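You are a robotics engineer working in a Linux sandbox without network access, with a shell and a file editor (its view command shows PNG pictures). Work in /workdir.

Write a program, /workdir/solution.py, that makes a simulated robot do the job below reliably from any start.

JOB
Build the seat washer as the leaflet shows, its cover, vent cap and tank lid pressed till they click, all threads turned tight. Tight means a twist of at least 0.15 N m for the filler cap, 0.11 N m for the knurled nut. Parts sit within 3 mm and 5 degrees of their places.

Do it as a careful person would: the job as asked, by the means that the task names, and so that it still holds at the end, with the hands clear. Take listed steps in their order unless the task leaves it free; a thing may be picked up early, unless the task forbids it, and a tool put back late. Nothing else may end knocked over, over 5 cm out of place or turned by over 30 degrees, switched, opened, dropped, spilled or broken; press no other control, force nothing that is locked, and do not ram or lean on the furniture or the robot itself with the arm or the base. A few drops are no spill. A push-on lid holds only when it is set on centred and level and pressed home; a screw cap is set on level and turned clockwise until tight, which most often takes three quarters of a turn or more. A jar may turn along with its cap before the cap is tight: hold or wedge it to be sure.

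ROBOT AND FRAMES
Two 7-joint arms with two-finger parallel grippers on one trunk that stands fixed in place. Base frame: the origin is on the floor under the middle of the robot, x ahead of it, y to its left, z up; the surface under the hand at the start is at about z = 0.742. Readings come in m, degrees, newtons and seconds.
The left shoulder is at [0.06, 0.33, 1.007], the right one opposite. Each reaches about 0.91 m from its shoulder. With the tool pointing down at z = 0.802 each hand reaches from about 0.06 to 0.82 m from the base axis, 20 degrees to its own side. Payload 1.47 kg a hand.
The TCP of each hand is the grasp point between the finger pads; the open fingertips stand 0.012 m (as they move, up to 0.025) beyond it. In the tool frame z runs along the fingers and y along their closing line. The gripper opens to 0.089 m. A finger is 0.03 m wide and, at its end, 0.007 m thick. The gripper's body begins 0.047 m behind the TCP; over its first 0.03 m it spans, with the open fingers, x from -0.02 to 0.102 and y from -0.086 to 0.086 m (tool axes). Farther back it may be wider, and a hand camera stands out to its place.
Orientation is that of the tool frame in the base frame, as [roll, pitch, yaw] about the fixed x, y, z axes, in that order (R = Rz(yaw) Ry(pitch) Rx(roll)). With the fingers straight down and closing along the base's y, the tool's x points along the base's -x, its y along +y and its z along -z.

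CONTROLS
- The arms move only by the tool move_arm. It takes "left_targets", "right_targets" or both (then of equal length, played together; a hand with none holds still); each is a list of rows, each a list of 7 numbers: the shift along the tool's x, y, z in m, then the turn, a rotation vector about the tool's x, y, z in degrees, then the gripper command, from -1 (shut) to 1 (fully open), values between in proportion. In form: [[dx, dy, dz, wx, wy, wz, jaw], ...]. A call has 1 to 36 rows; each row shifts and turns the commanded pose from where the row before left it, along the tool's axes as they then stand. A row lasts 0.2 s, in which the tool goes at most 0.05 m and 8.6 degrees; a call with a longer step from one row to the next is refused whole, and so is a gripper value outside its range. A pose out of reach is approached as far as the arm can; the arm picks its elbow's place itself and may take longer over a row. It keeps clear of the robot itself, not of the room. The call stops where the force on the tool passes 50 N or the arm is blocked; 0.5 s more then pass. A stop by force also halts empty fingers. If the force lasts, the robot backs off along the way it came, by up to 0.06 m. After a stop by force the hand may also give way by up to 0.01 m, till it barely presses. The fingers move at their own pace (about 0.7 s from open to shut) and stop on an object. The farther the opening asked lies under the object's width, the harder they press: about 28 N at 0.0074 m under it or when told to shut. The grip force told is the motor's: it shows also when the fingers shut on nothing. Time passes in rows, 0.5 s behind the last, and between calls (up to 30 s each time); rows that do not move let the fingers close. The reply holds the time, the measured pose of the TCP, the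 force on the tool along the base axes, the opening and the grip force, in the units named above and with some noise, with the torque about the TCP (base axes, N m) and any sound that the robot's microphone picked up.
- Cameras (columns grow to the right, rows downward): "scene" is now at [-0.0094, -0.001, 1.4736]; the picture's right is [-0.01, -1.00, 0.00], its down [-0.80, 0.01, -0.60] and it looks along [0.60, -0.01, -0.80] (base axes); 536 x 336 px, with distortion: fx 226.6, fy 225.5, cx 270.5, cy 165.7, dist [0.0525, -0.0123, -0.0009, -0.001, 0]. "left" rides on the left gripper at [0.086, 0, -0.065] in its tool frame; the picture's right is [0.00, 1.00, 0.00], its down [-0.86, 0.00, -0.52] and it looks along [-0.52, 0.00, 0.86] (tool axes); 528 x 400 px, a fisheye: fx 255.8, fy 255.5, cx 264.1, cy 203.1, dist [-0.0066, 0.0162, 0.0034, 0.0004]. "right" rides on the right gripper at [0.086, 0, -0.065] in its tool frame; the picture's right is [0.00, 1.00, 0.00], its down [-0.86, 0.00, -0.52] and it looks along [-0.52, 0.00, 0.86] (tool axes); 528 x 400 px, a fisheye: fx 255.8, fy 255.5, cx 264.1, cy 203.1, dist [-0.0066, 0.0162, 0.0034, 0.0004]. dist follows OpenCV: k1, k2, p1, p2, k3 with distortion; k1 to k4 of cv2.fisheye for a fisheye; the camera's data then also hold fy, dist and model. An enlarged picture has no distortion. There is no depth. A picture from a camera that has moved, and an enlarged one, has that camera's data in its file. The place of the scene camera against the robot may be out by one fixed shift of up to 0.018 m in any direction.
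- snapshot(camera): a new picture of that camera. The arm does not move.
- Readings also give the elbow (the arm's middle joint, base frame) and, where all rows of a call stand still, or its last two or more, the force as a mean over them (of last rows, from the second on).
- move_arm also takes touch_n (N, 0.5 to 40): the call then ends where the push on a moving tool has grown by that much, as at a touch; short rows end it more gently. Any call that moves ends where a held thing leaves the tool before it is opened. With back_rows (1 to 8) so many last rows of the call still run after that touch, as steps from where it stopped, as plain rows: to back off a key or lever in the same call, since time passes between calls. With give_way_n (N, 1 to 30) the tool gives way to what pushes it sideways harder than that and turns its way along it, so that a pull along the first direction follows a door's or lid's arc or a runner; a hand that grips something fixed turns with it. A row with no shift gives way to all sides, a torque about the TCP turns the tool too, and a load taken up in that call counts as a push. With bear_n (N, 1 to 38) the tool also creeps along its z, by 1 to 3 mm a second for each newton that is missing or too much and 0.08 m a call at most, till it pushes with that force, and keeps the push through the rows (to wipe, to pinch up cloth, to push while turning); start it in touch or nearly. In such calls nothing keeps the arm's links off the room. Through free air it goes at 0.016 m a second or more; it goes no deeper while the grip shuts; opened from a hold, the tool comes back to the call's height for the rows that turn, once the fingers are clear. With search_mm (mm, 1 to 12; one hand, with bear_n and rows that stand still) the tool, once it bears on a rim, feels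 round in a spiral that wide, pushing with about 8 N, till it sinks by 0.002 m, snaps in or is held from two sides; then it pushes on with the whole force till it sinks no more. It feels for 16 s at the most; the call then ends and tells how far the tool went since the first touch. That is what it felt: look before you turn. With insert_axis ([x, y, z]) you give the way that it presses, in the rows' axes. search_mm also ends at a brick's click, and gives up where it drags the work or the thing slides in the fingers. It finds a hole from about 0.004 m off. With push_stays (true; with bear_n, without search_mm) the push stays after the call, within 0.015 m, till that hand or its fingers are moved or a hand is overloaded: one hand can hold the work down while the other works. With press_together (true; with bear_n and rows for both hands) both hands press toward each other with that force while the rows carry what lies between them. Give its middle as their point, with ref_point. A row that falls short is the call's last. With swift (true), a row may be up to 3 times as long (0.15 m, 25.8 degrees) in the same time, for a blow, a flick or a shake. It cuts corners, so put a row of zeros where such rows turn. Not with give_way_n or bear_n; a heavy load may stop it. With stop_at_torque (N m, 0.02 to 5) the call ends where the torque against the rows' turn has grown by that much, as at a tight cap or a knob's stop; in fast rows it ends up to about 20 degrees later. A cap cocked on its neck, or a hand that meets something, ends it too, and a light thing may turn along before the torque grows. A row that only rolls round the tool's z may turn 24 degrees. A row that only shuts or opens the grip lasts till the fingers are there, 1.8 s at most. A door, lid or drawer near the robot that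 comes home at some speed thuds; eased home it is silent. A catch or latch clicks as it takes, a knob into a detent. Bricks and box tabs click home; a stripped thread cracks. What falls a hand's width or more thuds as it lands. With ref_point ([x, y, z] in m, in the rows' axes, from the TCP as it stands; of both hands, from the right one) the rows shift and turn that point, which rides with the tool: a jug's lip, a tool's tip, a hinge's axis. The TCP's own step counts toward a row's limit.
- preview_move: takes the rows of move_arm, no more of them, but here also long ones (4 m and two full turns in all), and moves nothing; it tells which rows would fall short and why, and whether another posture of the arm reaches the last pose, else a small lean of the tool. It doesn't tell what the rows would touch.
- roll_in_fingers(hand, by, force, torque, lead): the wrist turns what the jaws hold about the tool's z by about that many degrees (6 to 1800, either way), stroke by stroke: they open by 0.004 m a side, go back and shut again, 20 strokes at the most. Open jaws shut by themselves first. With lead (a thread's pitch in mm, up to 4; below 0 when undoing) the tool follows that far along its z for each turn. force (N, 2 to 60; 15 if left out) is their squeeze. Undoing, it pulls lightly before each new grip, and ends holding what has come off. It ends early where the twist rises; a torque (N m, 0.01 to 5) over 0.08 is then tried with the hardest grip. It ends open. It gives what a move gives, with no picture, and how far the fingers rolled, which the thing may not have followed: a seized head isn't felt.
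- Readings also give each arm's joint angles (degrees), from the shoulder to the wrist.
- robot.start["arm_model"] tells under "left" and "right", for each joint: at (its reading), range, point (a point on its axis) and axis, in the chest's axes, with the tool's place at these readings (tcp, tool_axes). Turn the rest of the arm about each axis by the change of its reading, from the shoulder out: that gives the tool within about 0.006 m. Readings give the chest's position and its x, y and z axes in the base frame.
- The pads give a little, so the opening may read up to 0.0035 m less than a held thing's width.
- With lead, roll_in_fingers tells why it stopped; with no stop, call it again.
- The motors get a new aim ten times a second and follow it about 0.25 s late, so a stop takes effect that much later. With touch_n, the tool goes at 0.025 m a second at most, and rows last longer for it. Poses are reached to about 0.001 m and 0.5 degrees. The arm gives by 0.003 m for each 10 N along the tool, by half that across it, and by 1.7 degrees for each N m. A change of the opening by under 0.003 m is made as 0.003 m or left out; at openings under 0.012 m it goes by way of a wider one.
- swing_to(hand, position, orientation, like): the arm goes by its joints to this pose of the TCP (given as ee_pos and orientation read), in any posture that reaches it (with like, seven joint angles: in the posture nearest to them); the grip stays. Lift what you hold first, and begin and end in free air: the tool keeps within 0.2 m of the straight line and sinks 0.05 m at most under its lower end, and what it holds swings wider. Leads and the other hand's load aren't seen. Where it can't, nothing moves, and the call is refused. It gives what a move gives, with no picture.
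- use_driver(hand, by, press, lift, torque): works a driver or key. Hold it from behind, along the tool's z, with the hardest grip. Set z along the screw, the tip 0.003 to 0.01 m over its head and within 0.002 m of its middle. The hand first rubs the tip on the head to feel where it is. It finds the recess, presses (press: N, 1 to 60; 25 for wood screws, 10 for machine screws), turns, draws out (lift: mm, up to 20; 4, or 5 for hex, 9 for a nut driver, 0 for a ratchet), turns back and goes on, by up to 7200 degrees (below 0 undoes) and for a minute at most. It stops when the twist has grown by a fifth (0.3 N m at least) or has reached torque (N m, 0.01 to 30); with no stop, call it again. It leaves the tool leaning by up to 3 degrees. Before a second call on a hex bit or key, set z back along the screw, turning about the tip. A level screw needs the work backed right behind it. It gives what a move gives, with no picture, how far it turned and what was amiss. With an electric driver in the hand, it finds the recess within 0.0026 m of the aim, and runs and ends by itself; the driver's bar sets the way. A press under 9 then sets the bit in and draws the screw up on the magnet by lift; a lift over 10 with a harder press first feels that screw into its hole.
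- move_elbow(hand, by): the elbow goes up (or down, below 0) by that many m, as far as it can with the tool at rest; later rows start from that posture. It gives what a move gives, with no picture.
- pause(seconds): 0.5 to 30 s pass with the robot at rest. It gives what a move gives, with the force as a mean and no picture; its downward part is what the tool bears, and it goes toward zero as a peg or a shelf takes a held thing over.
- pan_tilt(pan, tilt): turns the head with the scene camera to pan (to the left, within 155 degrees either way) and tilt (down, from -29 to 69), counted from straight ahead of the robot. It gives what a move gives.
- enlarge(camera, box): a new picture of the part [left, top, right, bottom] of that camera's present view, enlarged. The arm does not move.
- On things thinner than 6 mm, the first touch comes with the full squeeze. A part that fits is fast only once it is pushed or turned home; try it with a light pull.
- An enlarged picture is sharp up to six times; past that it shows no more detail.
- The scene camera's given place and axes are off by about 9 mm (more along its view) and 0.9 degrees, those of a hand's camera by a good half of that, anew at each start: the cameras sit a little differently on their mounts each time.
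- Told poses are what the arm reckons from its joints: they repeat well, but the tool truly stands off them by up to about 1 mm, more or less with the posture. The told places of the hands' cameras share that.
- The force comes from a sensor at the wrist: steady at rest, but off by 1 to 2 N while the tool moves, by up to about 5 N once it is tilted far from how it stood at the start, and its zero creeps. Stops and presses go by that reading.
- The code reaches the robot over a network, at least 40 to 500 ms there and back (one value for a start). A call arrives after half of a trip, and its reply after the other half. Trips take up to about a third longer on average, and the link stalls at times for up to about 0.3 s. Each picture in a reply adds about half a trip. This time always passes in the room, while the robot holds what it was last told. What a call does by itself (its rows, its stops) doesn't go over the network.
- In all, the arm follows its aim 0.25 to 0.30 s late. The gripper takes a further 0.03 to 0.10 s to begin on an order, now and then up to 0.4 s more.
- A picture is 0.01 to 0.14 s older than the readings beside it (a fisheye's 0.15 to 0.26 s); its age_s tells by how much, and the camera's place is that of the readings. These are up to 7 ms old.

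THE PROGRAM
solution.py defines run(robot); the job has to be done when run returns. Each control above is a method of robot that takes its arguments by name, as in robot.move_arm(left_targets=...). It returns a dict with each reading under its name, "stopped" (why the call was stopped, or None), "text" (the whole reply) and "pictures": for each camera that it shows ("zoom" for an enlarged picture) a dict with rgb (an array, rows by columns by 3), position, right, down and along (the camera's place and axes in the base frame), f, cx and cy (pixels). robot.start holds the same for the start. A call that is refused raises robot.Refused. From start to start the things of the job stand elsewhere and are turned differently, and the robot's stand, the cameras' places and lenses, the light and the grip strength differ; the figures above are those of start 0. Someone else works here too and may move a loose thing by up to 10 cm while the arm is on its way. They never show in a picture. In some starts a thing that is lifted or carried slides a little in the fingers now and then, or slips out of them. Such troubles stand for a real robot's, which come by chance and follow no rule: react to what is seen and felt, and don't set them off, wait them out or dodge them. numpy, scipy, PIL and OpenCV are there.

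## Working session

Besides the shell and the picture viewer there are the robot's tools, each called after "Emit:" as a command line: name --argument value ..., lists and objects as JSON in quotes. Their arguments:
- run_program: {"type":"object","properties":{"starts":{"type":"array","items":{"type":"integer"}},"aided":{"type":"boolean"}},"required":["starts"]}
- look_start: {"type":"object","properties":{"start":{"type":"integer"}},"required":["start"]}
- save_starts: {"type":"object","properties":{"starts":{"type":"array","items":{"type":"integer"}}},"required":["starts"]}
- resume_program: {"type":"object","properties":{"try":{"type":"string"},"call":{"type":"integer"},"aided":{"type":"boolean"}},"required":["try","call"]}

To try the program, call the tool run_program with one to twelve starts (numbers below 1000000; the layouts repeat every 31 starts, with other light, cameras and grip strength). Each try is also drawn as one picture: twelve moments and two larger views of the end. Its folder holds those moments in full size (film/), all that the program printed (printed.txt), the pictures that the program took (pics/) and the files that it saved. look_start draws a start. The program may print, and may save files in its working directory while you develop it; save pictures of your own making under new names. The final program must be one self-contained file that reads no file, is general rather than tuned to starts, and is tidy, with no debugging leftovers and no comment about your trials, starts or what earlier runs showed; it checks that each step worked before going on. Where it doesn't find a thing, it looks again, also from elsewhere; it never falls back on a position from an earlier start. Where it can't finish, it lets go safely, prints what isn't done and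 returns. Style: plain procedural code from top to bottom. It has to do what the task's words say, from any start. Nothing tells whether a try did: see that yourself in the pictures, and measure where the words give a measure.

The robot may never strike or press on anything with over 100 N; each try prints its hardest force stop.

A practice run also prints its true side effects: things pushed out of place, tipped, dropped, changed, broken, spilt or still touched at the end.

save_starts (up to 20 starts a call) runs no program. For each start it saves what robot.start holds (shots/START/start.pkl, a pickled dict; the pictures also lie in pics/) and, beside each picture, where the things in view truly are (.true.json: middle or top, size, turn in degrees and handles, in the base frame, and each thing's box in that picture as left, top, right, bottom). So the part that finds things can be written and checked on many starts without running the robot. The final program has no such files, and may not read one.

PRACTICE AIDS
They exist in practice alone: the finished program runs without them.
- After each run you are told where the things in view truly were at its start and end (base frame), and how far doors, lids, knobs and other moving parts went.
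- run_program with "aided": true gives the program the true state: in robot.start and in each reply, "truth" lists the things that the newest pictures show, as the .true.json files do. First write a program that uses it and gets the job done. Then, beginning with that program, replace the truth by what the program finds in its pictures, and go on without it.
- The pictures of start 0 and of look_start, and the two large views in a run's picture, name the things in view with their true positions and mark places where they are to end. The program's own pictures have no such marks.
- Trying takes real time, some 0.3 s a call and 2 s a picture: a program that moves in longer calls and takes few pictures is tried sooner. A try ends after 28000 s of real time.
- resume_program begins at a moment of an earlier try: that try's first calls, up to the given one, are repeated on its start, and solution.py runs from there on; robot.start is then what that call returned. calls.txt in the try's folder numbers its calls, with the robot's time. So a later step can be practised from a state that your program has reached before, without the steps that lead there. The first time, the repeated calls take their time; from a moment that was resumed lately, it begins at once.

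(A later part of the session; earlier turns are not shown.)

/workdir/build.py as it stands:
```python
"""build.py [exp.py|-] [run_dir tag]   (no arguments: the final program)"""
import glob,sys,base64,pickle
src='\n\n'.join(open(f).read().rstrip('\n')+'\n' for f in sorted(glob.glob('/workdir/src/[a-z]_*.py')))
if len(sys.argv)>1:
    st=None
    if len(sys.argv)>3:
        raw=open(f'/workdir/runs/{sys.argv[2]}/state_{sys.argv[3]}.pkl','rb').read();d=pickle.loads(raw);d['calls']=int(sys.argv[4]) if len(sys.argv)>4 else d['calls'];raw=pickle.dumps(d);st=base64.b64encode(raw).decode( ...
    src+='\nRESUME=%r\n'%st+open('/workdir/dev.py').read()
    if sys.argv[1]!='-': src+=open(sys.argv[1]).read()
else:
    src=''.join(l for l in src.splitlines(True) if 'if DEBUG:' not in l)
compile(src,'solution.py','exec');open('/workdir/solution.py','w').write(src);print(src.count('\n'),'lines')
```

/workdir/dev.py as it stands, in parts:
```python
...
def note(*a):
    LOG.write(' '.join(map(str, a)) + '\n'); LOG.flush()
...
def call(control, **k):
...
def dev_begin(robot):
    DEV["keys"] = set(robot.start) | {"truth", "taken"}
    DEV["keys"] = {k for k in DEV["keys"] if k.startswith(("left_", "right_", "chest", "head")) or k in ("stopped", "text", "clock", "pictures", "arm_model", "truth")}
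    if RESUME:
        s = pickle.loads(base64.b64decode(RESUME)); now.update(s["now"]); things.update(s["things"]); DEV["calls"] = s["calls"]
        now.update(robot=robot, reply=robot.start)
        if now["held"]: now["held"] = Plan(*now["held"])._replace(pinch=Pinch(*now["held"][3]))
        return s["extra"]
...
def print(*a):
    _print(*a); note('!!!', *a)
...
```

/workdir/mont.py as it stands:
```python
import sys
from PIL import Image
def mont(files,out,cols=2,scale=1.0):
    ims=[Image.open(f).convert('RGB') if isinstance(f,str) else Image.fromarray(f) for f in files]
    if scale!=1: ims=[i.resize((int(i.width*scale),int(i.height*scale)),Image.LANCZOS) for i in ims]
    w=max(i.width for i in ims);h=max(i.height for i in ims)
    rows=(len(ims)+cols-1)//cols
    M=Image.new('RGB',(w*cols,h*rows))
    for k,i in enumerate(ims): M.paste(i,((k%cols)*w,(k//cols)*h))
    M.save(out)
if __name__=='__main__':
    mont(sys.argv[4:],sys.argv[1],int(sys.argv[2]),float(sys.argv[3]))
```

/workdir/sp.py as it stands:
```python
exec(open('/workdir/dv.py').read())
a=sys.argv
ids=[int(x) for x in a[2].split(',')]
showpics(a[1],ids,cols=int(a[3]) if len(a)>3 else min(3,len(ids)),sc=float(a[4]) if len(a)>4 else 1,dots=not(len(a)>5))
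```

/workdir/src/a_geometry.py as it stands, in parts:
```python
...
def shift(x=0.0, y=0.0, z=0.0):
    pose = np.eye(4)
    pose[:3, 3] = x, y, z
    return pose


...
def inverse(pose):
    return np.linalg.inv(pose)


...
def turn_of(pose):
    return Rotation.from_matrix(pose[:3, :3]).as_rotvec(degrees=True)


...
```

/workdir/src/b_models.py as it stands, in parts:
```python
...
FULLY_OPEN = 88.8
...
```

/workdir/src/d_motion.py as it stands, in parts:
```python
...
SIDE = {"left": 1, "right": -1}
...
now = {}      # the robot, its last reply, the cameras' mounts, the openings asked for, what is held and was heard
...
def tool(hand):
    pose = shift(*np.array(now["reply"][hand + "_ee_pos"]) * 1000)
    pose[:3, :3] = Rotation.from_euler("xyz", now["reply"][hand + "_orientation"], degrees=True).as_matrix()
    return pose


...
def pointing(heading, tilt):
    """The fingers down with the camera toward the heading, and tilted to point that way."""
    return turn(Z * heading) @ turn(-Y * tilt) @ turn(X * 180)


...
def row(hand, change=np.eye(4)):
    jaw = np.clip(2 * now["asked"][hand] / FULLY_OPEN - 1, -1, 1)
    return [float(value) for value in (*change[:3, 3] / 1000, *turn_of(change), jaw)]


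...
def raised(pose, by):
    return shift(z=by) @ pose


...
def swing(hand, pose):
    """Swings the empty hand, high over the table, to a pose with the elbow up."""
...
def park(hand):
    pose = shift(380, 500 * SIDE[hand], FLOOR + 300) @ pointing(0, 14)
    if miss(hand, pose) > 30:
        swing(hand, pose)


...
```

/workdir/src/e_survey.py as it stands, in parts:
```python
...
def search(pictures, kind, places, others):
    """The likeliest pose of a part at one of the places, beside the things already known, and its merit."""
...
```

View /workdir/v1.png

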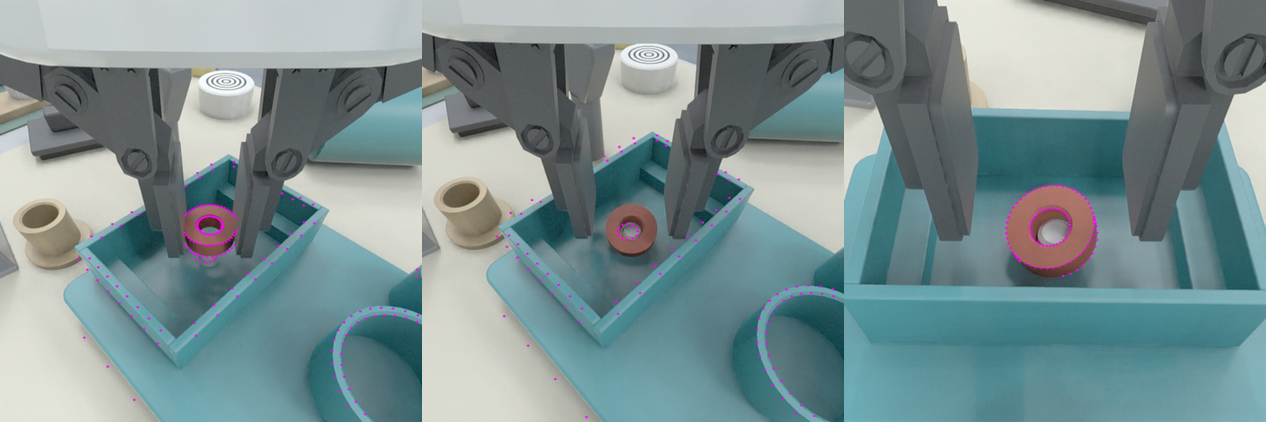

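View /workdir/v.png

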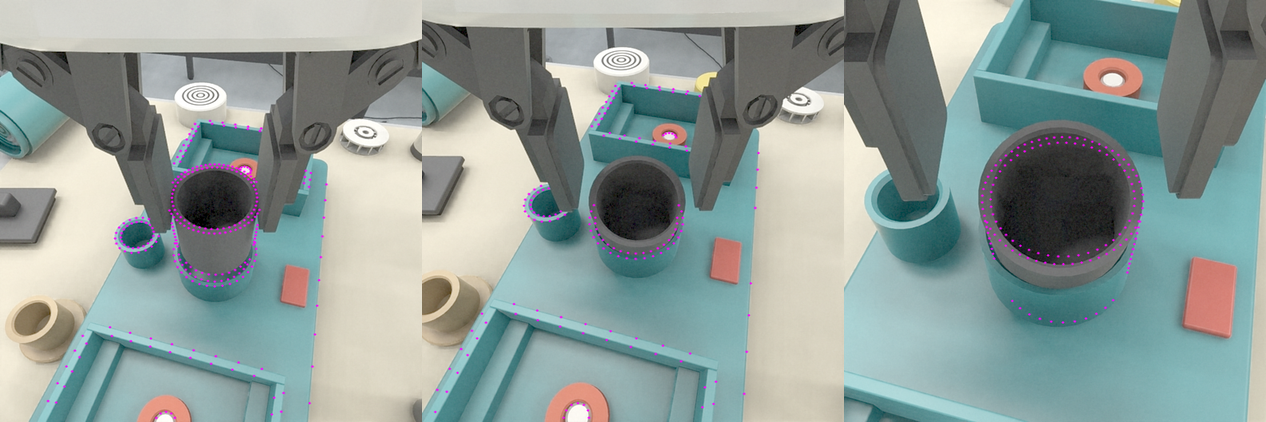

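```bash
cd /workdir; grep -n "slipped\|!!!" runs/028_start3/log.txt; grep -n "checkpoint boot" -A45 runs/028_start3/log.txt | cut -c1-200 | sed -n 8,30p
cat > x1.py <<'E'
def run(robot):
  try:
    dev_begin(robot)
    now.update(robot=robot, reply=robot.start, mount={}, asked=dict.fromkeys(SIDE, FULLY_OPEN), held=None, lost=None, heard="")
    rng=np.random.default_rng(0);out=[]
    park('left')
    for P in (shift(690,-180,960)@pointing(15,0),shift(560,-60,960)@pointing(80,0)):
        h='right';swing(h,raised(P,40));C=[P@shift(z=-40)]
        def do(tag,deltas,rest,**o):
            rows=[]
            for d in deltas:
                N=shift(*d)@C[0];rows.append(row(h,inverse(C[0])@N));C[0]=N
            call('move_arm',**{h+'_targets':rows+[row(h)]*rest},**o)
            e=(tool(h)-C[0])[:3,3];out.append((tag,np.sum(deltas,0) if len(deltas) else np.zeros(3),e));note('E',tag,np.round(out[-1][1],2),e.round(2),turn_of(tool(h)@inverse(C[0])).round(2))
        do('down',[-Z*10]*4,2)
        for k in range(4): do('rest',[],2)
        for ax in (X,Y):
            for s in (1,-1):
                for k in range(5): do('step',[ax*s*.5],2)
        for k in range(8): do('rand',[np.r_[rng.normal(size=2),0]],6)
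        for k in range(6): do('down',[-Z*4]*2,2)
        do('up',[Z*24]*2,2)
        for k in range(6): do('downtouch',[-Z*4]*2,2,touch_n=3)
        do('up',[Z*24]*2,2)
        for k in range(8): do('randdown',[np.r_[rng.normal(size=2),-2],-Z*3],2)
        do('up',[Z*20]*2,2)
    pickle.dump(out,open('out.pkl','wb'))
  except Exception as e: note(traceback.format_exc())
E
python3 build.py x1.py
```

```text
79:!!! first seal: something has been moved
203:!!! boot: it slipped out of the fingers
454:!!! cover: it lies the other way round
584:!!! vent: it doesn't sit right
932:!!! The seat washer is built.
195-#127 picture right
196-   sight boot 0.91 d[ 0.75 -0.61  0.31] r[-0.36  0.29  0.  ] [507.84  85.08 742.31] tilt 0.5 yaw -0.2
197-   sight boot 0 d[0. 0. 0.] r[0. 0. 0.] [507.84  85.08 742.31] tilt 0.5 yaw -0.2
198-      true-minus-mine boot [ 0.1 -0.2 -0.3] true [0.508, 0.085, 0.76] tilt 0 yaw 18.0
199-#128 235s move_ R 3  [508.3, 85.3, 808.8] F [0.2, -0.1, -0.2] Tz 0.0 g 56.8 0.1   
200-#129 237s move_ R 5 {'touch_n': 5} [508.2, 85.3, 795.1] F [0.4, 0.2, -0.2] Tz 0.0 g 56.8 0.0   
201-#130 239s move_ R 5  [508.0, 85.5, 795.5] F [-0.4, 0.6, 0.9] Tz 0.0 g 40.0 2.0   
202-#131 240s move_ R 5  [507.9, 86.0, 824.9] F [0.0, 0.1, -0.1] Tz -0.01 g 38.7 0.1  stopped in row 5 (right hand): the held thing left the tool 
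203-!!! boot: it slipped out of the fingers
204-#132 242s move_ R 7  [507.7, 85.9, 992.0] F [0.3, -0.4, -0.3] Tz 0.0 g 38.7 0.0   
205-#133 244s swing R 0  [459.4, 85.4, 1016.8] F [0.1, 0.0, -0.3] Tz 0.01 g 38.7 0.1 J[52, 12, -2, 97, -12, 62, 55]  
206-#134 246s move_ R 3  [459.4, 85.6, 1016.8] F [0.2, 0.0, -0.2] Tz 0.01 g 88.4 0.1   
207-#135 picture right
208-   search boot 1 0.57 [506.99  85.36 742.  ] tilt 0.0 yaw 0.0
209-PLAN boot final 15 right pinch 42.6 tilt 4 from [507.  85. 742.] roll 2 to [ 722. -150.  765.] roll -5
210-#136 248s swing R 0  [507.1, 85.7, 992.5] F [0.2, -0.1, -0.1] Tz 0.0 g 88.4 0.0 J[40, 24, 4, 82, -2, 70, -2]  
211-#137 250s move_ R 3  [507.2, 85.7, 991.8] F [0.2, -0.1, -0.5] Tz 0.0 g 56.4 0.1   
212-#138 picture right
213-#139 253s move_ R 7  [507.4, 86.0, 809.2] F [0.4, -0.1, -0.5] Tz 0.0 g 56.4 0.0   
214-#140 picture right
215-   sight boot 0.91 d[ 1.61 -0.18  0.25] r[-0.35  0.26  0.01] [508.6   85.18 742.25] tilt 0.4 yaw 0.0
216-   sight boot 0 d[0. 0. 0.] r[ 0. -0.  0.] [508.6   85.18 742.25] tilt 0.4 yaw 0.0
217-      true-minus-mine boot [ 0.3 -0.3 -0.2] true [0.509, 0.085, 0.76] tilt 0 yaw 21.0
1643 lines
```

Emit:
run_program --starts '[5]' --aided true

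```text
start 5: the program ran to its end; ended at 184 s after 116 calls; force stops 0; side effects: none; picture: runs/029_start5/film.png
truly, at the start (base frame, m): washer base middle [0.688, -0.182, 0.766], turned -4.0 degrees; tank seal middle [0.549, 0.045, 0.746], turned 57.0 degrees; tank seal middle [0.665, 0.199, 0.746], turned 1.0 degrees; clean tank middle [0.618, 0.049, 0.799], turned -4.0 degrees; strainer middle [0.695, 0.012, 0.753], turned -21.0 degrees; waste tank middle [0.809, -0.367, 0.79], turned -177.0 degrees; float middle [0.48, -0.353, 0.751], turned -175.0 degrees; motor boot middle [0.518, 0.121, 0.76], turned 157.0 degrees; motor middle [0.495, 0.007, 0.782], turned -174.0 degrees; impeller middle [0.488, -0.061, 0.748], turned -146.0 degrees; foam filter middle [0.486, -0.142, 0.751], turned -69.0 degrees; brush nozzle middle [0.75, -0.04, 0.786], turned 83.0 degrees; filler cap middle [0.759, 0.098, 0.754], turned -156.0 degrees; tank lid middle [0.664, -0.385, 0.756], turned 11.0 degrees; knurled nut middle [0.754, 0.16, 0.748], turned -29.0 degrees; motor cover middle [0.536, -0.412, 0.771], turned -7.0 degrees
truly, at the end (base frame, m): washer base middle [0.688, -0.182, 0.766], turned -4.0 degrees; tank seal middle [0.549, 0.045, 0.746], turned 57.0 degrees; tank seal middle [0.665, 0.199, 0.746], turned 1.0 degrees; clean tank middle [0.618, 0.049, 0.799], turned -4.0 degrees; strainer middle [0.695, 0.012, 0.753], turned -21.0 degrees; waste tank middle [0.809, -0.367, 0.79], turned -177.0 degrees; float middle [0.48, -0.353, 0.751], turned -175.0 degrees; motor boot middle [0.518, 0.121, 0.76], turned 157.0 degrees; motor middle [0.495, 0.007, 0.782], turned -174.0 degrees; impeller middle [0.488, -0.061, 0.748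], turned -146.0 degrees; foam filter middle [0.486, -0.142, 0.751], turned -69.0 degrees; brush nozzle middle [0.75, -0.04, 0.786], turned 83.0 degrees; filler cap middle [0.759, 0.098, 0.754], turned -156.0 degrees; tank lid middle [0.664, -0.385, 0.756], turned 11.0 degrees; knurled nut middle [0.754, 0.16, 0.748], turned -29.0 degrees; motor cover middle [0.536, -0.412, 0.771], turned -7.0 degrees
```

```bash
cd /workdir; grep "^E\|Trace\|Error" runs/029_start5/log.txt | cut -c1-90
```

```text
E down [  0.   0. -40.] [-0.5 -0.2 -0.1] [0. 0. 0.]
E rest [0. 0. 0.] [-0.5 -0.2 -0.1] [0. 0. 0.]
E rest [0. 0. 0.] [-0.5 -0.2 -0.1] [0. 0. 0.]
E rest [0. 0. 0.] [-0.5 -0.2 -0.1] [0. 0. 0.]
E rest [0. 0. 0.] [-0.5 -0.2 -0.1] [0. 0. 0.]
E step [0.5 0.  0. ] [0.2 0.4 0. ] [0. 0. 0.]
E step [0.5 0.  0. ] [-0.3  0.4  0. ] [0. 0. 0.]
E step [0.5 0.  0. ] [ 0.1  0.3 -0.1] [0. 0. 0.]
E step [0.5 0.  0. ] [-0.4  0.3 -0.1] [0.  0.  0.1]
E step [0.5 0.  0. ] [ 0.2  0.  -0.2] [0. 0. 0.]
E step [-0.5  0.   0. ] [ 0.7  0.  -0.2] [0. 0. 0.]
E step [-0.5  0.   0. ] [ 0.1  0.2 -0.2] [0. 0. 0.]
E step [-0.5  0.   0. ] [ 0.6  0.2 -0.2] [0. 0. 0.]
E step [-0.5  0.   0. ] [0.1 0.4 0. ] [0. 0. 0.]
E step [-0.5  0.   0. ] [0.6 0.4 0. ] [0. 0. 0.]
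E step [0.  0.5 0. ] [-0.3  0.1  0. ] [0. 0. 0.]
E step [0.  0.5 0. ] [-0.3 -0.4  0. ] [0. 0. 0.]
E step [0.  0.5 0. ] [-0.1  0.  -0.1] [0. 0. 0.]
E step [0.  0.5 0. ] [-0.2 -0.5  0. ] [0. 0. 0.]
E step [0.  0.5 0. ] [ 0.1  0.  -0.1] [0. 0. 0.]
E step [ 0.  -0.5  0. ] [0.1 0.4 0. ] [0. 0. 0.]
E step [ 0.  -0.5  0. ] [-0.3  0.  -0.2] [0. 0. 0.]
E step [ 0.  -0.5  0. ] [-0.2  0.5 -0.2] [0. 0. 0.]
E step [ 0.  -0.5  0. ] [-0.6  0.1  0. ] [0. 0. 0.]
E step [ 0.  -0.5  0. ] [-0.6  0.6  0. ] [0. 0. 0.]
E rand [ 0.13 -0.13  0.  ] [ 0.27 -0.37 -0.2 ] [0.  0.  0.1]
E rand [0.64 0.1  0.  ] [-0.37 -0.47 -0.2 ] [0.  0.  0.1]
E rand [-0.54  0.36  0.  ] [ 0.27  0.17 -0.2 ] [0. 0. 0.]
E rand [1.3  0.95 0.  ] [ 0.27 -0.28  0.  ] [0. 0. 0.]
E rand [-0.7  -1.27  0.  ] [-0.13  0.28  0.  ] [0. 0. 0.]
E rand [-0.62  0.04  0.  ] [0.49 0.24 0.  ] [0. 0. 0.]
E rand [-2.33 -0.22  0.  ] [-0.18  0.06 -0.4 ] [0. 0. 0.]
E rand [-1.25 -0.73  0.  ] [-0.24 -0.11 -0.5 ] [0. 0. 0.]
E down [ 0.  0. -8.] [ 0.06 -0.11  0.1 ] [0.  0.  0.1]
E down [ 0.  0. -8.] [-0.04  0.09  0.2 ] [0.  0.  0.1]
E down [ 0.  0. -8.] [ 0.16 -0.01  0.1 ] [0.  0.  0.1]
E down [ 0.  0. -8.] [-0.04 -0.11 -0.2 ] [0.  0.  0.1]
E down [ 0.  0. -8.] [ 0.06 -0.11  0.1 ] [0.  0.  0.1]
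E down [ 0.  0. -8.] [ 0.26 -0.11  0.1 ] [0.  0.  0.1]
E up [ 0.  0. 48.] [ 0.06 -0.01  0.3 ] [0. 0. 0.]
E downtouch [ 0.  0. -8.] [-0.24  0.09  0.1 ] [0.  0.  0.1]
E downtouch [ 0.  0. -8.] [ 0.16 -0.01 -0.2 ] [0.  0.  0.1]
E downtouch [ 0.  0. -8.] [ 0.26  0.09 -0.4 ] [0.  0.  0.1]
E downtouch [ 0.  0. -8.] [ 0.06 -0.11 -0.1 ] [0.  0.  0.1]
E downtouch [ 0.  0. -8.] [ 0.06 -0.01  0.2 ] [0.  0.  0.1]
E downtouch [ 0.  0. -8.] [-0.04  0.09 -0.3 ] [0.  0.  0.1]
E up [ 0.  0. 48.] [-0.24  0.09  0.1 ] [0. 0. 0.]
E randdown [-0.54 -0.32 -5.  ] [ 0.01  0.11 -0.1 ] [0.  0.  0.1]
E randdown [ 0.41  1.04 -5.  ] [-0.    0.07  0.3 ] [0.  0.  0.1]
E randdown [-0.13  1.37 -5.  ] [-0.28  0.    0.1 ] [0.  0.  0.1]
E randdown [-0.67  0.35 -5.  ] [ 0.29 -0.25  0.3 ] [0.  0.  0.1]
E randdown [ 0.9   0.09 -5.  ] [-0.21  0.36  0.3 ] [0.  0.  0.1]
E randdown [-0.74 -0.92 -5.  ] [0.53 0.28 0.  ] [0.  0.  0.1]
E randdown [-0.46  0.22 -5.  ] [-0.31  0.26  0.1 ] [0.  0.  0.1]
E randdown [-1.01 -0.21 -5.  ] [-0.3   0.27  0.3 ] [0.  0.  0.1]
E up [ 0.  0. 40.] [-0.1   0.07 -0.1 ] [0. 0. 0.]
E down [  0.   0. -40.] [-0.1  0.3  0.1] [ 0.   0.  -0.1]
E rest [0. 0. 0.] [0.  0.4 0.3] [ 0.   0.  -0.1]
E rest [0. 0. 0.] [0.  0.4 0.3] [ 0.   0.  -0.1]
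E rest [0. 0. 0.] [0.  0.4 0.3] [ 0.   0.  -0.1]
E rest [0. 0. 0.] [-0.1  0.4  0.3] [ 0.   0.  -0.1]
E step [0.5 0.  0. ] [ 0.3 -0.2  0.2] [ 0.   0.  -0.1]
E step [0.5 0.  0. ] [-0.3 -0.1  0.3] [ 0.   0.  -0.1]
E step [0.5 0.  0. ] [ 0.1 -0.2  0.1] [ 0.   0.  -0.1]
E step [0.5 0.  0. ] [-0.4 -0.2  0.2] [ 0.   0.  -0.1]
E step [0.5 0.  0. ] [ 0.5 -0.1  0.3] [ 0.   0.  -0.1]
E step [-0.5  0.   0. ] [-0.4 -0.3  0. ] [ 0.   0.  -0.1]
E step [-0.5  0.   0. ] [ 0.1 -0.3  0. ] [ 0.   0.  -0.1]
E step [-0.5  0.   0. ] [-0.4  0.1  0.1] [ 0.   0.  -0.1]
E step [-0.5  0.   0. ] [0.2 0.  0.1] [ 0.   0.  -0.1]
E step [-0.5  0.   0. ] [-0.4  0.2  0. ] [ 0.   0.  -0.1]
E step [0.  0.5 0. ] [-0.3 -0.3  0. ] [ 0.   0.  -0.1]
E step [0.  0.5 0. ] [-0.1  0.4  0. ] [ 0.   0.  -0.1]
E step [0.  0.5 0. ] [-0.1 -0.2  0.1] [ 0.   0.  -0.1]
E step [0.  0.5 0. ] [0.3 0.2 0.3] [ 0.   0.  -0.1]
E step [0.  0.5 0. ] [ 0.3 -0.4  0.4] [ 0.   0.  -0.1]
E step [ 0.  -0.5  0. ] [0.3 0.1 0.4] [ 0.   0.  -0.1]
E step [ 0.  -0.5  0. ] [ 0.1 -0.3  0. ] [ 0.   0.  -0.1]
E step [ 0.  -0.5  0. ] [ 0.1  0.3 -0.1] [ 0.   0.  -0.1]
E step [ 0.  -0.5  0. ] [-0.3 -0.4  0. ] [ 0.   0.  -0.1]
E step [ 0.  -0.5  0. ] [-0.3  0.2 -0.1] [ 0.   0.  -0.1]
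E rand [-0.16  0.54  0.  ] [-0.14 -0.34 -0.1 ] [ 0.   0.  -0.1]
E rand [0.21 0.36 0.  ] [0.04 0.5  0.  ] [ 0.   0.  -0.1]
E rand [-0.65 -0.13  0.  ] [ 0.7   0.53 -0.1 ] [ 0.   0.  -0.1]
E rand [0.78 1.49 0.  ] [-0.09 -0.06  0.  ] [ 0.   0.  -0.1]
E rand [-1.26  1.51  0.  ] [ 0.07 -0.07  0.  ] [ 0.   0.  -0.1]
E rand [1.35 0.78 0.  ] [0.03 0.04 0.  ] [ 0.   0.  -0.1]
E rand [ 0.26 -0.31  0.  ] [-0.24  0.36  0.  ] [ 0.   0.  -0.1]
E rand [1.46 1.96 0.  ] [-0.09 -0.    0.1 ] [ 0.   0.  -0.1]
E down [ 0.  0. -8.] [-0.29 -0.1  -0.3 ] [ 0.   0.  -0.1]
E down [ 0.  0. -8.] [-0.09  0.1  -0.2 ] [ 0.   0.  -0.1]
E down [ 0.  0. -8.] [-0.19  0.1  -0.2 ] [ 0.   0.  -0.1]
E down [ 0.  0. -8.] [-0.09  0.2  -0.3 ] [ 0.   0.  -0.1]
E down [ 0.  0. -8.] [ 0.21  0.2  -0.4 ] [ 0.   0.  -0.1]
E down [ 0.  0. -8.] [ 0.11  0.2  -0.6 ] [ 0.   0.  -0.1]
E up [ 0.  0. 48.] [-0.29 -0.    0.2 ] [ 0.   0.  -0.1]
E downtouch [ 0.  0. -8.] [-0.39 -0.2   0.  ] [ 0.   0.  -0.1]
E downtouch [ 0.  0. -8.] [-0.29  0.1   0.1 ] [ 0.   0.  -0.1]
E downtouch [ 0.  0. -8.] [-0.19  0.1  -0.3 ] [ 0.   0.  -0.1]
E downtouch [ 0.  0. -8.] [-0.19 -0.1  -0.3 ] [ 0.   0.  -0.1]
E downtouch [ 0.  0. -8.] [-0.39 -0.1  -0.1 ] [ 0.   0.  -0.1]
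E downtouch [ 0.  0. -8.] [-0.49 -0.2   0.  ] [ 0.   0.  -0.1]
E up [ 0.  0. 48.] [0.01 0.1  0.1 ] [ 0.   0.  -0.1]
E randdown [ 1.8   1.32 -5.  ] [-0.1  -0.42  0.3 ] [ 0.   0.  -0.1]
E randdown [ 0.36 -1.21 -5.  ] [-0.55 -0.21  0.1 ] [ 0.   0.  -0.1]
E randdown [-0.    0.66 -5.  ] [-0.15  0.04 -0.1 ] [ 0.   0.  -0.1]
E randdown [-1.29  0.4  -5.  ] [ 0.24 -0.06 -0.5 ] [ 0.   0.  -0.1]
E randdown [ 0.43  0.7  -5.  ] [ 0.31  0.24 -0.4 ] [ 0.   0.  -0.1]
E randdown [-1.18 -0.66 -5.  ] [-0.21 -0.29 -0.3 ] [ 0.   0.  -0.1]
E randdown [-0.44 -1.17 -5.  ] [-0.17 -0.12  0.1 ] [ 0.   0.  -0.1]
E randdown [ 1.74 -0.5  -5.  ] [-0.01  0.27  0.2 ] [ 0.   0.  -0.1]
E up [ 0.  0. 40.] [0.19 0.17 0.1 ] [ 0.   0.  -0.1]
```

```bash
cd /workdir
cat > lg.py <<'E'
import sys,re
# compact log: lg.py run [from_tag [to_tag]] ; only non-call lines
L=open('/workdir/runs/%s/log.txt'%sys.argv[1]).read().split('\n')
pat=sys.argv[2] if len(sys.argv)>2 else 'PLAN|!!!|held|pressed|seated|Trace|Error'
last=''
for l in L:
    if l.startswith('#'): last=l.split()[0]
    if re.search(pat,l): print(last if not l.startswith('#') else '',re.sub(r'\s+',' ',l)[:int(sys.argv[3]) if len(sys.argv)>3 else 130])
E
python3 lg.py 028_start3 'PLAN|!!!|  held|pressed|seated|sight base|stroke' 110 | grep -v "stroke None"
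```

```text
#28 PLAN first seal RELAY 29 left pinch 25.8 tilt 8 from [641. 134. 742.] roll -145 to [614. 25. 742.] roll 27
#40  held first seal 0.9 d[ 0.1 -0.21 0.61] r[ 0.18 -0.13 -0.01]
#44 PLAN first seal final 29 right pinch 25.8 tilt 8 from [614. 25. 742.] roll -50 to [729. -57. 766.] roll 34
#49 !!! first seal: something has been moved
#49 PLAN first seal final 29 right pinch 25.8 tilt 8 from [614. 25. 742.] roll -50 to [729. -57. 766.] roll 34
#60  sight base 0.71 d[ 1.33 -0.41 -0.77] r[-0. 0.14 0.06] [ 722.33 -150.91 741.23] tilt 0.1 yaw -95.1
#60  held first seal 0.86 d[-0.65 -0.02 0.16] r[-0.07 -2.73 -0.02]
#63  pressed first seal ['d[ 0.55 0.18 -0.8 ] r[-0.12 0.09 0. ]']
#66  sight base 0.62 d[-0.26 -0.34 -0.1 ] r[-0.37 0.28 -0.1 ] [ 722.06 -151.25 741.9 ] tilt 0.5 yaw -95.2
#66  seated first seal 0.75 d[0.36 0.08 0.94] r[-1.74 1.45 0. ]
#67 PLAN clean RELAY 28 left pinch 58.6 tilt 0 from [721. 160. 742.] roll 21 to [614. 85. 742.] roll -66
#79  held clean 0.81 d[-0.43 -0.06 -0.07] r[ 0.05 -0.31 -0.31]
#83 PLAN second seal RELAY 29 left pinch 25.8 tilt 20 from [810. 122. 742.] roll -33 to [569. -20. 742.] roll 56
#95  held second seal 0.86 d[ 0.59 -0.23 -0.42] r[-0.07 -0.01 -0.11]
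#99 PLAN second seal final 29 right pinch 25.8 tilt 0 from [569. -20. 742.] roll 74 to [ 714. -245. 767.] roll 32
#112  sight base 0.75 d[-0.34 0.91 -1.12] r[-0.12 0.15 0.05] [ 721.72 -150.34 740.88] tilt 0.2 yaw -95.1
#112  held second seal 0.72 d[ 0.75 0.1 -0.56] r[ 0.01 -1.68 0.06]
#118  pressed second seal ['d[0.25 0.27 0.97] r[ 0.07 -0.24 0. ]']
#121  sight base 0.76 d[-0.05 -0.17 -1.02] r[-0.1 0.1 0.03] [ 721.68 -150.51 740.98] tilt 0.1 yaw -95.1
#121  seated second seal 0.68 d[-0.59 -0.22 0.23] r[-1.21 1.73 -0. ]
#122 PLAN boot final 15 right pinch 42.6 tilt 4 from [507. 86. 742.] roll 2 to [ 722. -150. 765.] roll -5
#131 !!! boot: it slipped out of the fingers
#135 PLAN boot final 15 right pinch 42.6 tilt 4 from [507. 85. 742.] roll 2 to [ 722. -150. 765.] roll -5
#146  sight base 0.85 d[-0.09 -0.19 -0.9 ] r[-0.09 0.19 -0.01] [ 721.59 -150.69 741.1 ] tilt 0.2 yaw -95.1
#146  held boot 0.81 d[ 0.33 -0.02 0.44] r[-0.08 0.32 -0.11]
#150  pressed boot ['d[ 0.31 0.32 -3.08] r[ 0.01 -0.29 0. ]']
#153  sight base 0.69 d[ 0.11 -0.02 -1.01] r[-0.08 0.12 0.01] [ 721.7 -150.71 740.99] tilt 0.1 yaw -95.1
#153  seated boot 0.74 d[0.25 0.54 0.71] r[ 0.45 0.54 -0. ]
#154 PLAN motor final 14 right pinch 35.6 tilt 0 from [487. 2. 742.] roll 22 to [ 722. -150. 770.] roll -5
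#165  sight base 0.83 d[-0.3 -0.05 -1.03] r[-0.09 0.19 0.01] [ 721.4 -150.76 740.97] tilt 0.2 yaw -95.1
#165  held motor 0.75 d[-0.82 -0.07 0.18] r[ 0.02 -0.97 0. ]
#168  pressed motor ['d[ 1. -0.57 -0.73] r[-0.18 -0.48 0. ]']
#171  sight base 0.77 d[ 0.25 -0.14 -1.21] r[-0.09 0.13 -0.04] [ 721.65 -150.9 740.79] tilt 0.2 yaw -95.1
#171  seated motor 0.89 d[ 0.86 -0.16 0.99] r[-0.67 1.51 0. ]
#172 PLAN impeller final 10 right pinch 46.8 tilt 0 from [ 491. -190. 742.] roll 27 to [ 723. -151. 827.] roll -5
#183  sight base 0.89 d[-0.21 -0.01 -1.2 ] r[-0.08 0.15 0.01] [ 721.44 -150.91 740.8 ] tilt 0.2 yaw -95.1
#183  held impeller 0.88 d[-0.26 -0.03 0.42] r[-0.1 0. -0. ]
#186  pressed impeller ['d[1.46 0.13 0.79] r[ 0.01 -0.31 0. ]']
#189  sight base 0.83 d[ 0.12 0.03 -1.64] r[-0.15 0.17 0.06] [ 721.56 -150.88 740.36] tilt 0.2 yaw -95.1
#189  seated impeller 0.79 d[0.46 0.84 1.8 ] r[-0.82 0.28 0. ]
#190 PLAN nut final 29 right pinch 21.6 tilt 8 from [698. 29. 742.] roll 1 to [ 723. -152. 838.] roll -21
#201  sight base 0.78 d[-0.17 0.5 -1.21] r[-0.08 0.22 0.04] [ 721.39 -150.38 740.79] tilt 0.2 yaw -95.0
#201  held nut 0.81 d[-0.51 0.11 0.95] r[-0.21 0.38 -0.11]
#204  pressed nut ['d[0.53 0.55 5.67] r[-0.12 -0.08 0. ]']
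#207  sight base 0.77 d[-0.18 -0.17 -1.4 ] r[-0.08 0.27 -0.06] [ 721.22 -150.55 740.6 ] tilt 0.3 yaw -95.1
#207  seated nut 0.78 d[0.08 0.43 5.8 ] r[-0.02 -1.23 0. ]
#210  sight base 0.87 d[ 2.11 -0.49 -1.5 ] r[-0.06 -0.21 -0.04] [ 723.32 -151.04 740.5 ] tilt 0.2 yaw -95.1
#210  seated nut 0.85 d[0.38 0.55 6.39] r[ 0.31 -0.19 0. ]
#270  sight base 0.8 d[-2.34 0.12 -1.26] r[-0.12 0.23 0.05] [ 720.98 -150.93 740.74] tilt 0.3 yaw -95.1
#270  seated nut 0.91 d[-0.39 -0.91 -0.24] r[ 0.4 -0.1 -0. ]
#277  stroke 27.848240190210845
#282  stroke 2.1482401902108563
#285  sight base 0.83 d[ 0.4 0.06 -1.2 ] r[-0.14 0.21 -0.04] [ 721.38 -150.87 740.8 ] tilt 0.3 yaw -95.1
#285  seated nut 0.92 d[-0.68 -0.76 -0.19] r[ 0.73 -0.57 -0. ]
#290 PLAN cover final 19 right pinch 58 tilt 75 from [438. -87. 771.] roll -35 to [ 721. -151. 765.] roll 15
#296 !!! cover: it lies the other way round
#297 PLAN cover final 18 right pinch 58 tilt 45 from [ 540. -110. 770.] roll -65 to [ 721. -151. 765.] roll -95
#308  sight base 0.58 d[ 1.21 1.88 -0.81] r[-0.03 -0.04 0.03] [ 722.59 -148.99 741.19] tilt 0.1 yaw -95.1
#308  held cover 0.9 d[0.23 0.04 0.85] r[-0.02 -0.91 0.09]
#313  pressed cover ['d[0.65 0.62 0.63] r[0.11 0.11 0. ]']
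#316  sight base 0.59 d[-0.23 -0.41 -0.11] r[ 0.27 -0.04 -0.25] [ 722.36 -149.4 741.89] tilt 0.3 yaw -95.3
#316  seated cover 0.79 d[ 0.76 -0.2 0.92] r[-0.5 -0.08 -0. ]
#321  sight base 0.86 d[-1.17 -0.35 -1.51] r[0.03 0.16 0.28] [ 721.19 -149.75 740.49] tilt 0.2 yaw -95.0
#321  seated cover 0.8 d[ 0.91 -0.33 2.44] r[ 0.2 0.15 -0. ]
#328  sight base 0.9 d[ 0.1 -0.31 -1.45] r[0.03 0.15 0.02] [ 721.29 -150.06 740.55] tilt 0.1 yaw -95.0
#328  seated cover 0.78 d[ 0.5 -0.33 1.21] r[ 0.07 0.15 -0. ]
#329 PLAN foam final 18 right pinch 43.6 tilt 8 from [ 541. -274. 742.] roll -39 to [ 722. -151. 862.] roll -5
#340  sight base 0.86 d[-0.05 -0.8 -0.84] r[-0.14 0.21 -0.05] [ 721.24 -150.86 741.16] tilt 0.3 yaw -95.1
#340  held foam 0.9 d[ 0.08 -0.11 0.42] r[0.21 0.18 0.08]
#343  pressed foam ['d[0.52 0.65 1.01] r[ 0.23 -0.19 -0. ]']
#346  sight base 0.88 d[ 0.21 0.19 -1.47] r[-0.09 0.16 0. ] [ 721.46 -150.67 740.53] tilt 0.2 yaw -95.1
#346  seated foam 0.84 d[1.11 0.58 2.84] r[-0.21 -0.5 -0. ]
#347 PLAN vent final 17 right pinch 58.4 tilt 0 from [ 456. -415. 742.] roll 72 to [ 722. -150. 862.] roll -5
#358  sight base 0.89 d[ 0.05 0.09 -1.11] r[-0.05 0.16 0.02] [ 721.51 -150.58 740.89] tilt 0.2 yaw -95.0
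#358  held vent 0.93 d[ 0.03 -0.12 -0.13] r[ 0.16 -0.13 -0. ]
#361  pressed vent ['d[1.44 0.22 2.09] r[ 0.17 -0.57 -0. ]']
#364  sight base 0.91 d[-0.34 -0.5 -1.45] r[-0.13 0.19 -0.04] [ 721.17 -151.08 740.55] tilt 0.2 yaw -95.1
#364  seated vent 0.94 d[ 1.58 -0.33 3.75] r[ 0.08 -0.92 0. ]
#367  sight base 0.94 d[-0.11 0.36 -1.56] r[-0.11 0.25 0.01] [ 721.05 -150.72 740.44] tilt 0.3 yaw -95.1
#367  seated vent 0.9 d[ 1.57 -0.38 4.49] r[-0.17 -0.97 0. ]
#374  sight base 0.94 d[-0.26 -0.16 -1.75] r[-0.14 0.26 -0.03] [ 720.79 -150.88 740.25] tilt 0.3 yaw -95.1
#374  seated vent 0.93 d[ 1.23 -0.19 3.49] r[ 0.14 -1.31 0. ]
#374 !!! vent: it doesn't sit right
#378  sight base 0.94 d[ 0.53 0.12 -1.59] r[-0.07 0.19 0. ] [ 721.32 -150.76 740.41] tilt 0.2 yaw -95.1
#378  seated vent 0.91 d[ 1.14 -0.34 3.2 ] r[ 0.05 -1.09 0. ]
#386  sight base 0.94 d[-0.07 -0.36 -1.65] r[-0.12 0.19 -0.02] [ 721.25 -151.12 740.35] tilt 0.2 yaw -95.1
#386  seated vent 0.92 d[ 1.17 -0.28 3.3 ] r[-0.01 -1.07 0. ]
#387 PLAN clean final 17 right pinch 58.6 tilt 12 from [614. 85. 742.] roll 57 to [730. -57. 773.] roll -29
#398  sight base 0.75 d[0.83 0.52 0.38] r[ 0.08 -0.07 0.08] [ 722.08 -150.61 742.38] tilt 0.1 yaw -95.0
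#398  held clean 0.86 d[-0.33 -0.27 0.14] r[ 0.11 -0.14 0.23]
#401  pressed clean ['d[ 0.75 0.22 -1.53] r[ 0.07 0.09 -0.16]']
#404  sight base 0.85 d[-0.21 0.01 -0.62] r[ 0.13 0.13 -0.04] [ 721.87 -150.6 741.38] tilt 0.2 yaw -95.1
#404  seated clean 0.76 d[-0.17 0.31 -1.56] r[-0.05 0.13 -0.08]
#405 PLAN strainer final 18 right pinch 30.8 tilt 12 from [ 582. -131. 742.] roll 43 to [731. -57. 872.] roll 3
#416  sight base 0.88 d[ 0.12 -0.64 -0.71] r[-0.2 0.05 -0.1 ] [ 721.99 -151.24 741.29] tilt 0.2 yaw -95.2
#416  held strainer 0.86 d[ 0.61 -0.06 0.34] r[0.05 0.2 0.04]
#421  pressed strainer ['d[0.51 0.02 2.14] r[ 0.13 -0.3 -0. ]']
#424  sight base 0.88 d[ 0.03 0.25 -0.74] r[-0.18 0.15 0.09] [ 722.02 -150.98 741.26] tilt 0.2 yaw -95.1
#424  seated strainer 0.89 d[0.63 0.07 2.85] r[ 0.53 0.22 -0. ]
#425 PLAN cap final 27 left pinch 41.6 tilt 20 from [787. 48. 742.] roll -27 to [731. -57. 876.] roll -6
#437  sight base 0.87 d[ 0.57 1.22 -0.75] r[0.02 0.17 0.02] [ 722.59 -149.77 741.25] tilt 0.2 yaw -95.1
#437  held cap 0.82 d[-0.25 0.01 1.01] r[-0.06 0.77 -0.08]
#440  pressed cap ['d[ 0.45 -0.04 9.79] r[-0.13 -0.24 0. ]']
#443  sight base 0.93 d[ 0.1 0.37 -1.54] r[0.15 0.16 0.06] [ 722.69 -149.4 740.46] tilt 0.2 yaw -95.0
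#443  seated cap 0.77 d[ 0.51 -0.83 10.43] r[-0.52 -0.48 -0. ]
#449  sight base 0.81 d[-0.18 -1.85 0.42] r[ 0.24 -0.03 -0.03] [ 722.51 -151.25 742.42] tilt 0.2 yaw -95.0
#449  seated cap 0.72 d[-0.38 -0.73 8.28] r[-1.8 -1.1 -0. ]
#501  stroke 5.932691259948541
#506  stroke 3.874915178459162
#509  sight base 0.74 d[-0.39 -0.33 0.5 ] r[ 0.03 0.1 -0.01] [ 722.12 -151.58 742.5 ] tilt 0.1 yaw -95.1
#509  seated cap 0.76 d[ 1.03 -0.58 -0.27] r[-1.16 -0. -0. ]
#510 PLAN waste final 22 right pinch 59 tilt 16 from [ 800. -377. 742.] roll 24 to [ 714. -246. 775.] roll -14
#521  sight base 0.62 d[-0.49 0.72 -0.82] r[-0. -0.06 -0.15] [ 721.63 -150.86 741.18] tilt 0.1 yaw -95.2
#521  held waste 0.71 d[-0.25 -0.31 -0.43] r[ 0.12 -0.32 -0.11]
#524  pressed waste ['d[ 0.96 0.81 -0.94] r[0. 0.23 0.12]']
#527  sight base 0.61 d[ 4.33 0.31 -1.43] r[-0.08 0.09 -0.49] [ 725.97 -150.55 740.57] tilt 0.1 yaw -95.7
#527  seated waste 0.61 d[0.23 0.86 1.91] r[ 0.56 -1.41 -0.25]
#528 PLAN float final 9 right pinch 29.8 tilt 0 from [ 449. -314. 742.] roll 13 to [ 715. -244. 841.] roll 77
#539  sight base 1.0 d[-3.22 -0.73 -1.02] r[-0.02 0.07 0.47] [ 722.75 -151.28 740.98] tilt 0.1 yaw -95.2
#539  held float 0.94 d[-0.58 -0.03 0.49] r[-0.16 -0.42 -0. ]
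#542  pressed float ['d[0.8 0.48 0.18] r[-0.17 -0.03 0. ]']
#545  sight base 0.96 d[ 0.07 4.08 -1.24] r[-0. -0.03 0.23] [ 722.82 -147.2 740.76] tilt 0.0 yaw -95.0
#545  seated float 0.78 d[0.78 0.15 3.32] r[-0.43 0.22 -0. ]
#546 PLAN lid final 13 right pinch 16.3 tilt 0 from [ 632. -374. 742.] roll 110 to [ 715. -243. 863.] roll -12
#557  sight base 0.93 d[-2.04 -3.41 -1.97] r[-0.41 0.35 -0.23] [ 720.78 -150.61 740.03] tilt 0.5 yaw -95.2
#557  held lid 0.71 d[-1.29 -0.33 1.66] r[0.55 0.08 0.24]
#561  pressed lid ['d[-0.31 0.29 -0.22] r[-0.11 -0.16 -0.25]']
#564  sight base 0.63 d[ 1.69 -1.02 0.05] r[-0.19 0.34 -0.34] [ 722.47 -151.63 742.05] tilt 0.4 yaw -95.6
#564  seated lid 0.81 d[ 0.86 0.15 -2.45] r[-0.32 0.74 -0.18]
#567  sight base 0.55 d[ 5.8 0.01 -1.81] r[-0.25 0.02 0.36] [ 728.27 -151.61 740.19] tilt 0.3 yaw -95.2
#567  seated lid 0.63 d[ 2.05 -0.65 -2.57] r[-2.88 -0.82 0.67]
#574  sight base 0.87 d[-2.03 0.35 -1.77] r[-0.24 -0.01 0. ] [ 726.24 -151.27 740.23] tilt 0.2 yaw -95.2
#574  seated lid 0.65 d[-0.55 0.59 2.13] r[ 0.85 -0.2 -0.31]
#575 PLAN nozzle final 23 right pinch 54.2 tilt 12 from [ 547. -377. 742.] roll -43 to [ 674. -146. 764.] roll -24
#586  sight base 0.89 d[-4.75 1.09 -1.88] r[-0. 0.23 0.14] [ 721.49 -150.17 740.12] tilt 0.2 yaw -95.1
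#586  held nozzle 0.8 d[-0.37 -0.25 0.57] r[ 0.17 -0.03 0.11]
#591  pressed nozzle ['d[0.78 0.2 0.31] r[-0.09 -0.16 -0.27]']
#594  sight base 0.75 d[ 0.32 -0.29 -1.93] r[-0. 0.21 -0.14] [ 721.81 -150.46 740.07] tilt 0.2 yaw -95.2
#594  seated nozzle 0.9 d[ 2.05 -0.01 -0.32] r[-0.26 -1.74 -0.26]
#596 !!! The seat washer is built.
```

```bash
cd /workdir; python3 lg.py 028_start9 'cover|picture' 170 | tail -42 | head -24; python3 lg.py 028_start3 'clean|moved' 150 | head -8
```

```text
 #254 picture left
#254  sight cover 0.69 d[ 0.19 -1.43 -2.08] r[ 0.02 0.09 -0.49] [566.43 -20.49 768.62] tilt 89.6 yaw 164.9
#254  sight cover 0 d[0. 0. 0.] r[ 0. -0. 0.] [566.43 -20.49 768.62] tilt 89.6 yaw 164.9
#254  sight cover 0.76 d[ 7.27 -2.31 -0.99] r[-0.02 -0.09 -0.58] [472.83 4.72 770.34] tilt 90.3 yaw 164.9
#254 !!! cover: it lies the other way round
#255 PLAN cover final 22 right pinch 58 tilt 75 from [473. 5. 770.] roll -43 to [682. 55. 764.] roll 22
 #259 picture right
 #261 picture right
#261  sight cover 0.75 d[-0.43 0.83 1.02] r[0. 0. 0.52] [472.4 5.55 771.36] tilt 90.3 yaw 165.5
#261  sight cover 0 d[0. 0. 0.] r[-0. 0. 0.] [472.4 5.55 771.36] tilt 90.3 yaw 165.5
#261  sight cover 0.76 d[-7.33 3.61 0.72] r[0.03 0.12 0.52] [565.91 -18.78 770.6 ] tilt 89.6 yaw 165.5
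#261 !!! cover: it lies the other way round
#262 PLAN cover final 18 left pinch 58 tilt 45 from [566. -19. 771.] roll 33 to [682. 55. 764.] roll -95
 #266 picture left
 #268 picture left
#268  sight cover 0.71 d[ 0.67 -1.57 -1.82] r[ 0.01 0.02 -0.39] [566.57 -20.35 768.78] tilt 89.6 yaw 165.1
#268  sight cover 0 d[0. 0. 0.] r[ 0. -0. 0.] [566.57 -20.35 768.78] tilt 89.6 yaw 165.1
#268  sight cover 0.75 d[ 7.68 -2.55 -0.85] r[-0.03 -0.12 -0.47] [472.94 4.86 770.44] tilt 90.3 yaw 165.2
#268 !!! cover: it lies the other way round
#269 PLAN cover final 22 right pinch 58 tilt 75 from [473. 5. 770.] roll -43 to [682. 55. 764.] roll 22
 #273 picture right
 #275 picture right
#275  sight cover 0.76 d[-0.35 0.32 0.81] r[0. 0.01 0.53] [472.6 5.18 771.25] tilt 90.3 yaw 165.7
#275  sight cover 0 d[0. 0. 0.] r[-0. -0. -0.] [472.6 5.18 771.25] tilt 90.3 yaw 165.7
#28  search clean 6 0.62 [722.97 127.9 742. ] tilt 0.0 yaw 96.3
#49  search clean 1 0.71 [721.25 159.66 742. ] tilt 0.0 yaw 96.1
#49 !!! first seal: something has been moved
#67 PLAN clean RELAY 28 left pinch 58.6 tilt 0 from [721. 160. 742.] roll 21 to [614. 85. 742.] roll -66
#73  sight clean 0.92 d[ 0.09 -1.1 -0.97] r[0.05 0.07 0.41] [721.34 158.56 741.03] tilt 0.1 yaw 96.5
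#73  sight clean 0 d[0. 0. 0.] r[-0. 0. 0.] [721.34 158.56 741.03] tilt 0.1 yaw 96.5
#73  true-minus-mine clean [ 0.6 -0.5 1. ] true [0.722, 0.158, 0.799] tilt 0 yaw -84.0
#79  held clean 0.81 d[-0.43 -0.06 -0.07] r[ 0.05 -0.31 -0.31]
```

```bash
cd /workdir; python3 sp.py 028_start9 254,261,252 3 0.8 nodots; cp v.png v1.png; python3 sp.py 028_start3 296,303,308 3 0.8 nodots;  python3 mont.py v2.png 1 1 v1.png v.png
```

```text
Traceback (most recent call last):
  File "/workdir/sp.py", line 4, in <module>
    showpics(a[1],ids,cols=int(a[3]) if len(a)>3 else min(3,len(ids)),sc=float(a[4]) if len(a)>4 else 1,dots=not(len(a)>5))
    ~~~~~~~~^^^^^^^^^^^^^^^^^^^^^^^^^^^^^^^^^^^^^^^^^^^^^^^^^^^^^^^^^^^^^^^^^^^^^^^^^^^^^^^^^^^^^^^^^^^^^^^^^^^^^^^^^^^^^^^
  File "<string>", line 47, in showpics
  File "<string>", line 37, in loadpic
FileNotFoundError: [Errno 2] No such file or directory: '/workdir/runs/028_start3/p0303.pkl'
```

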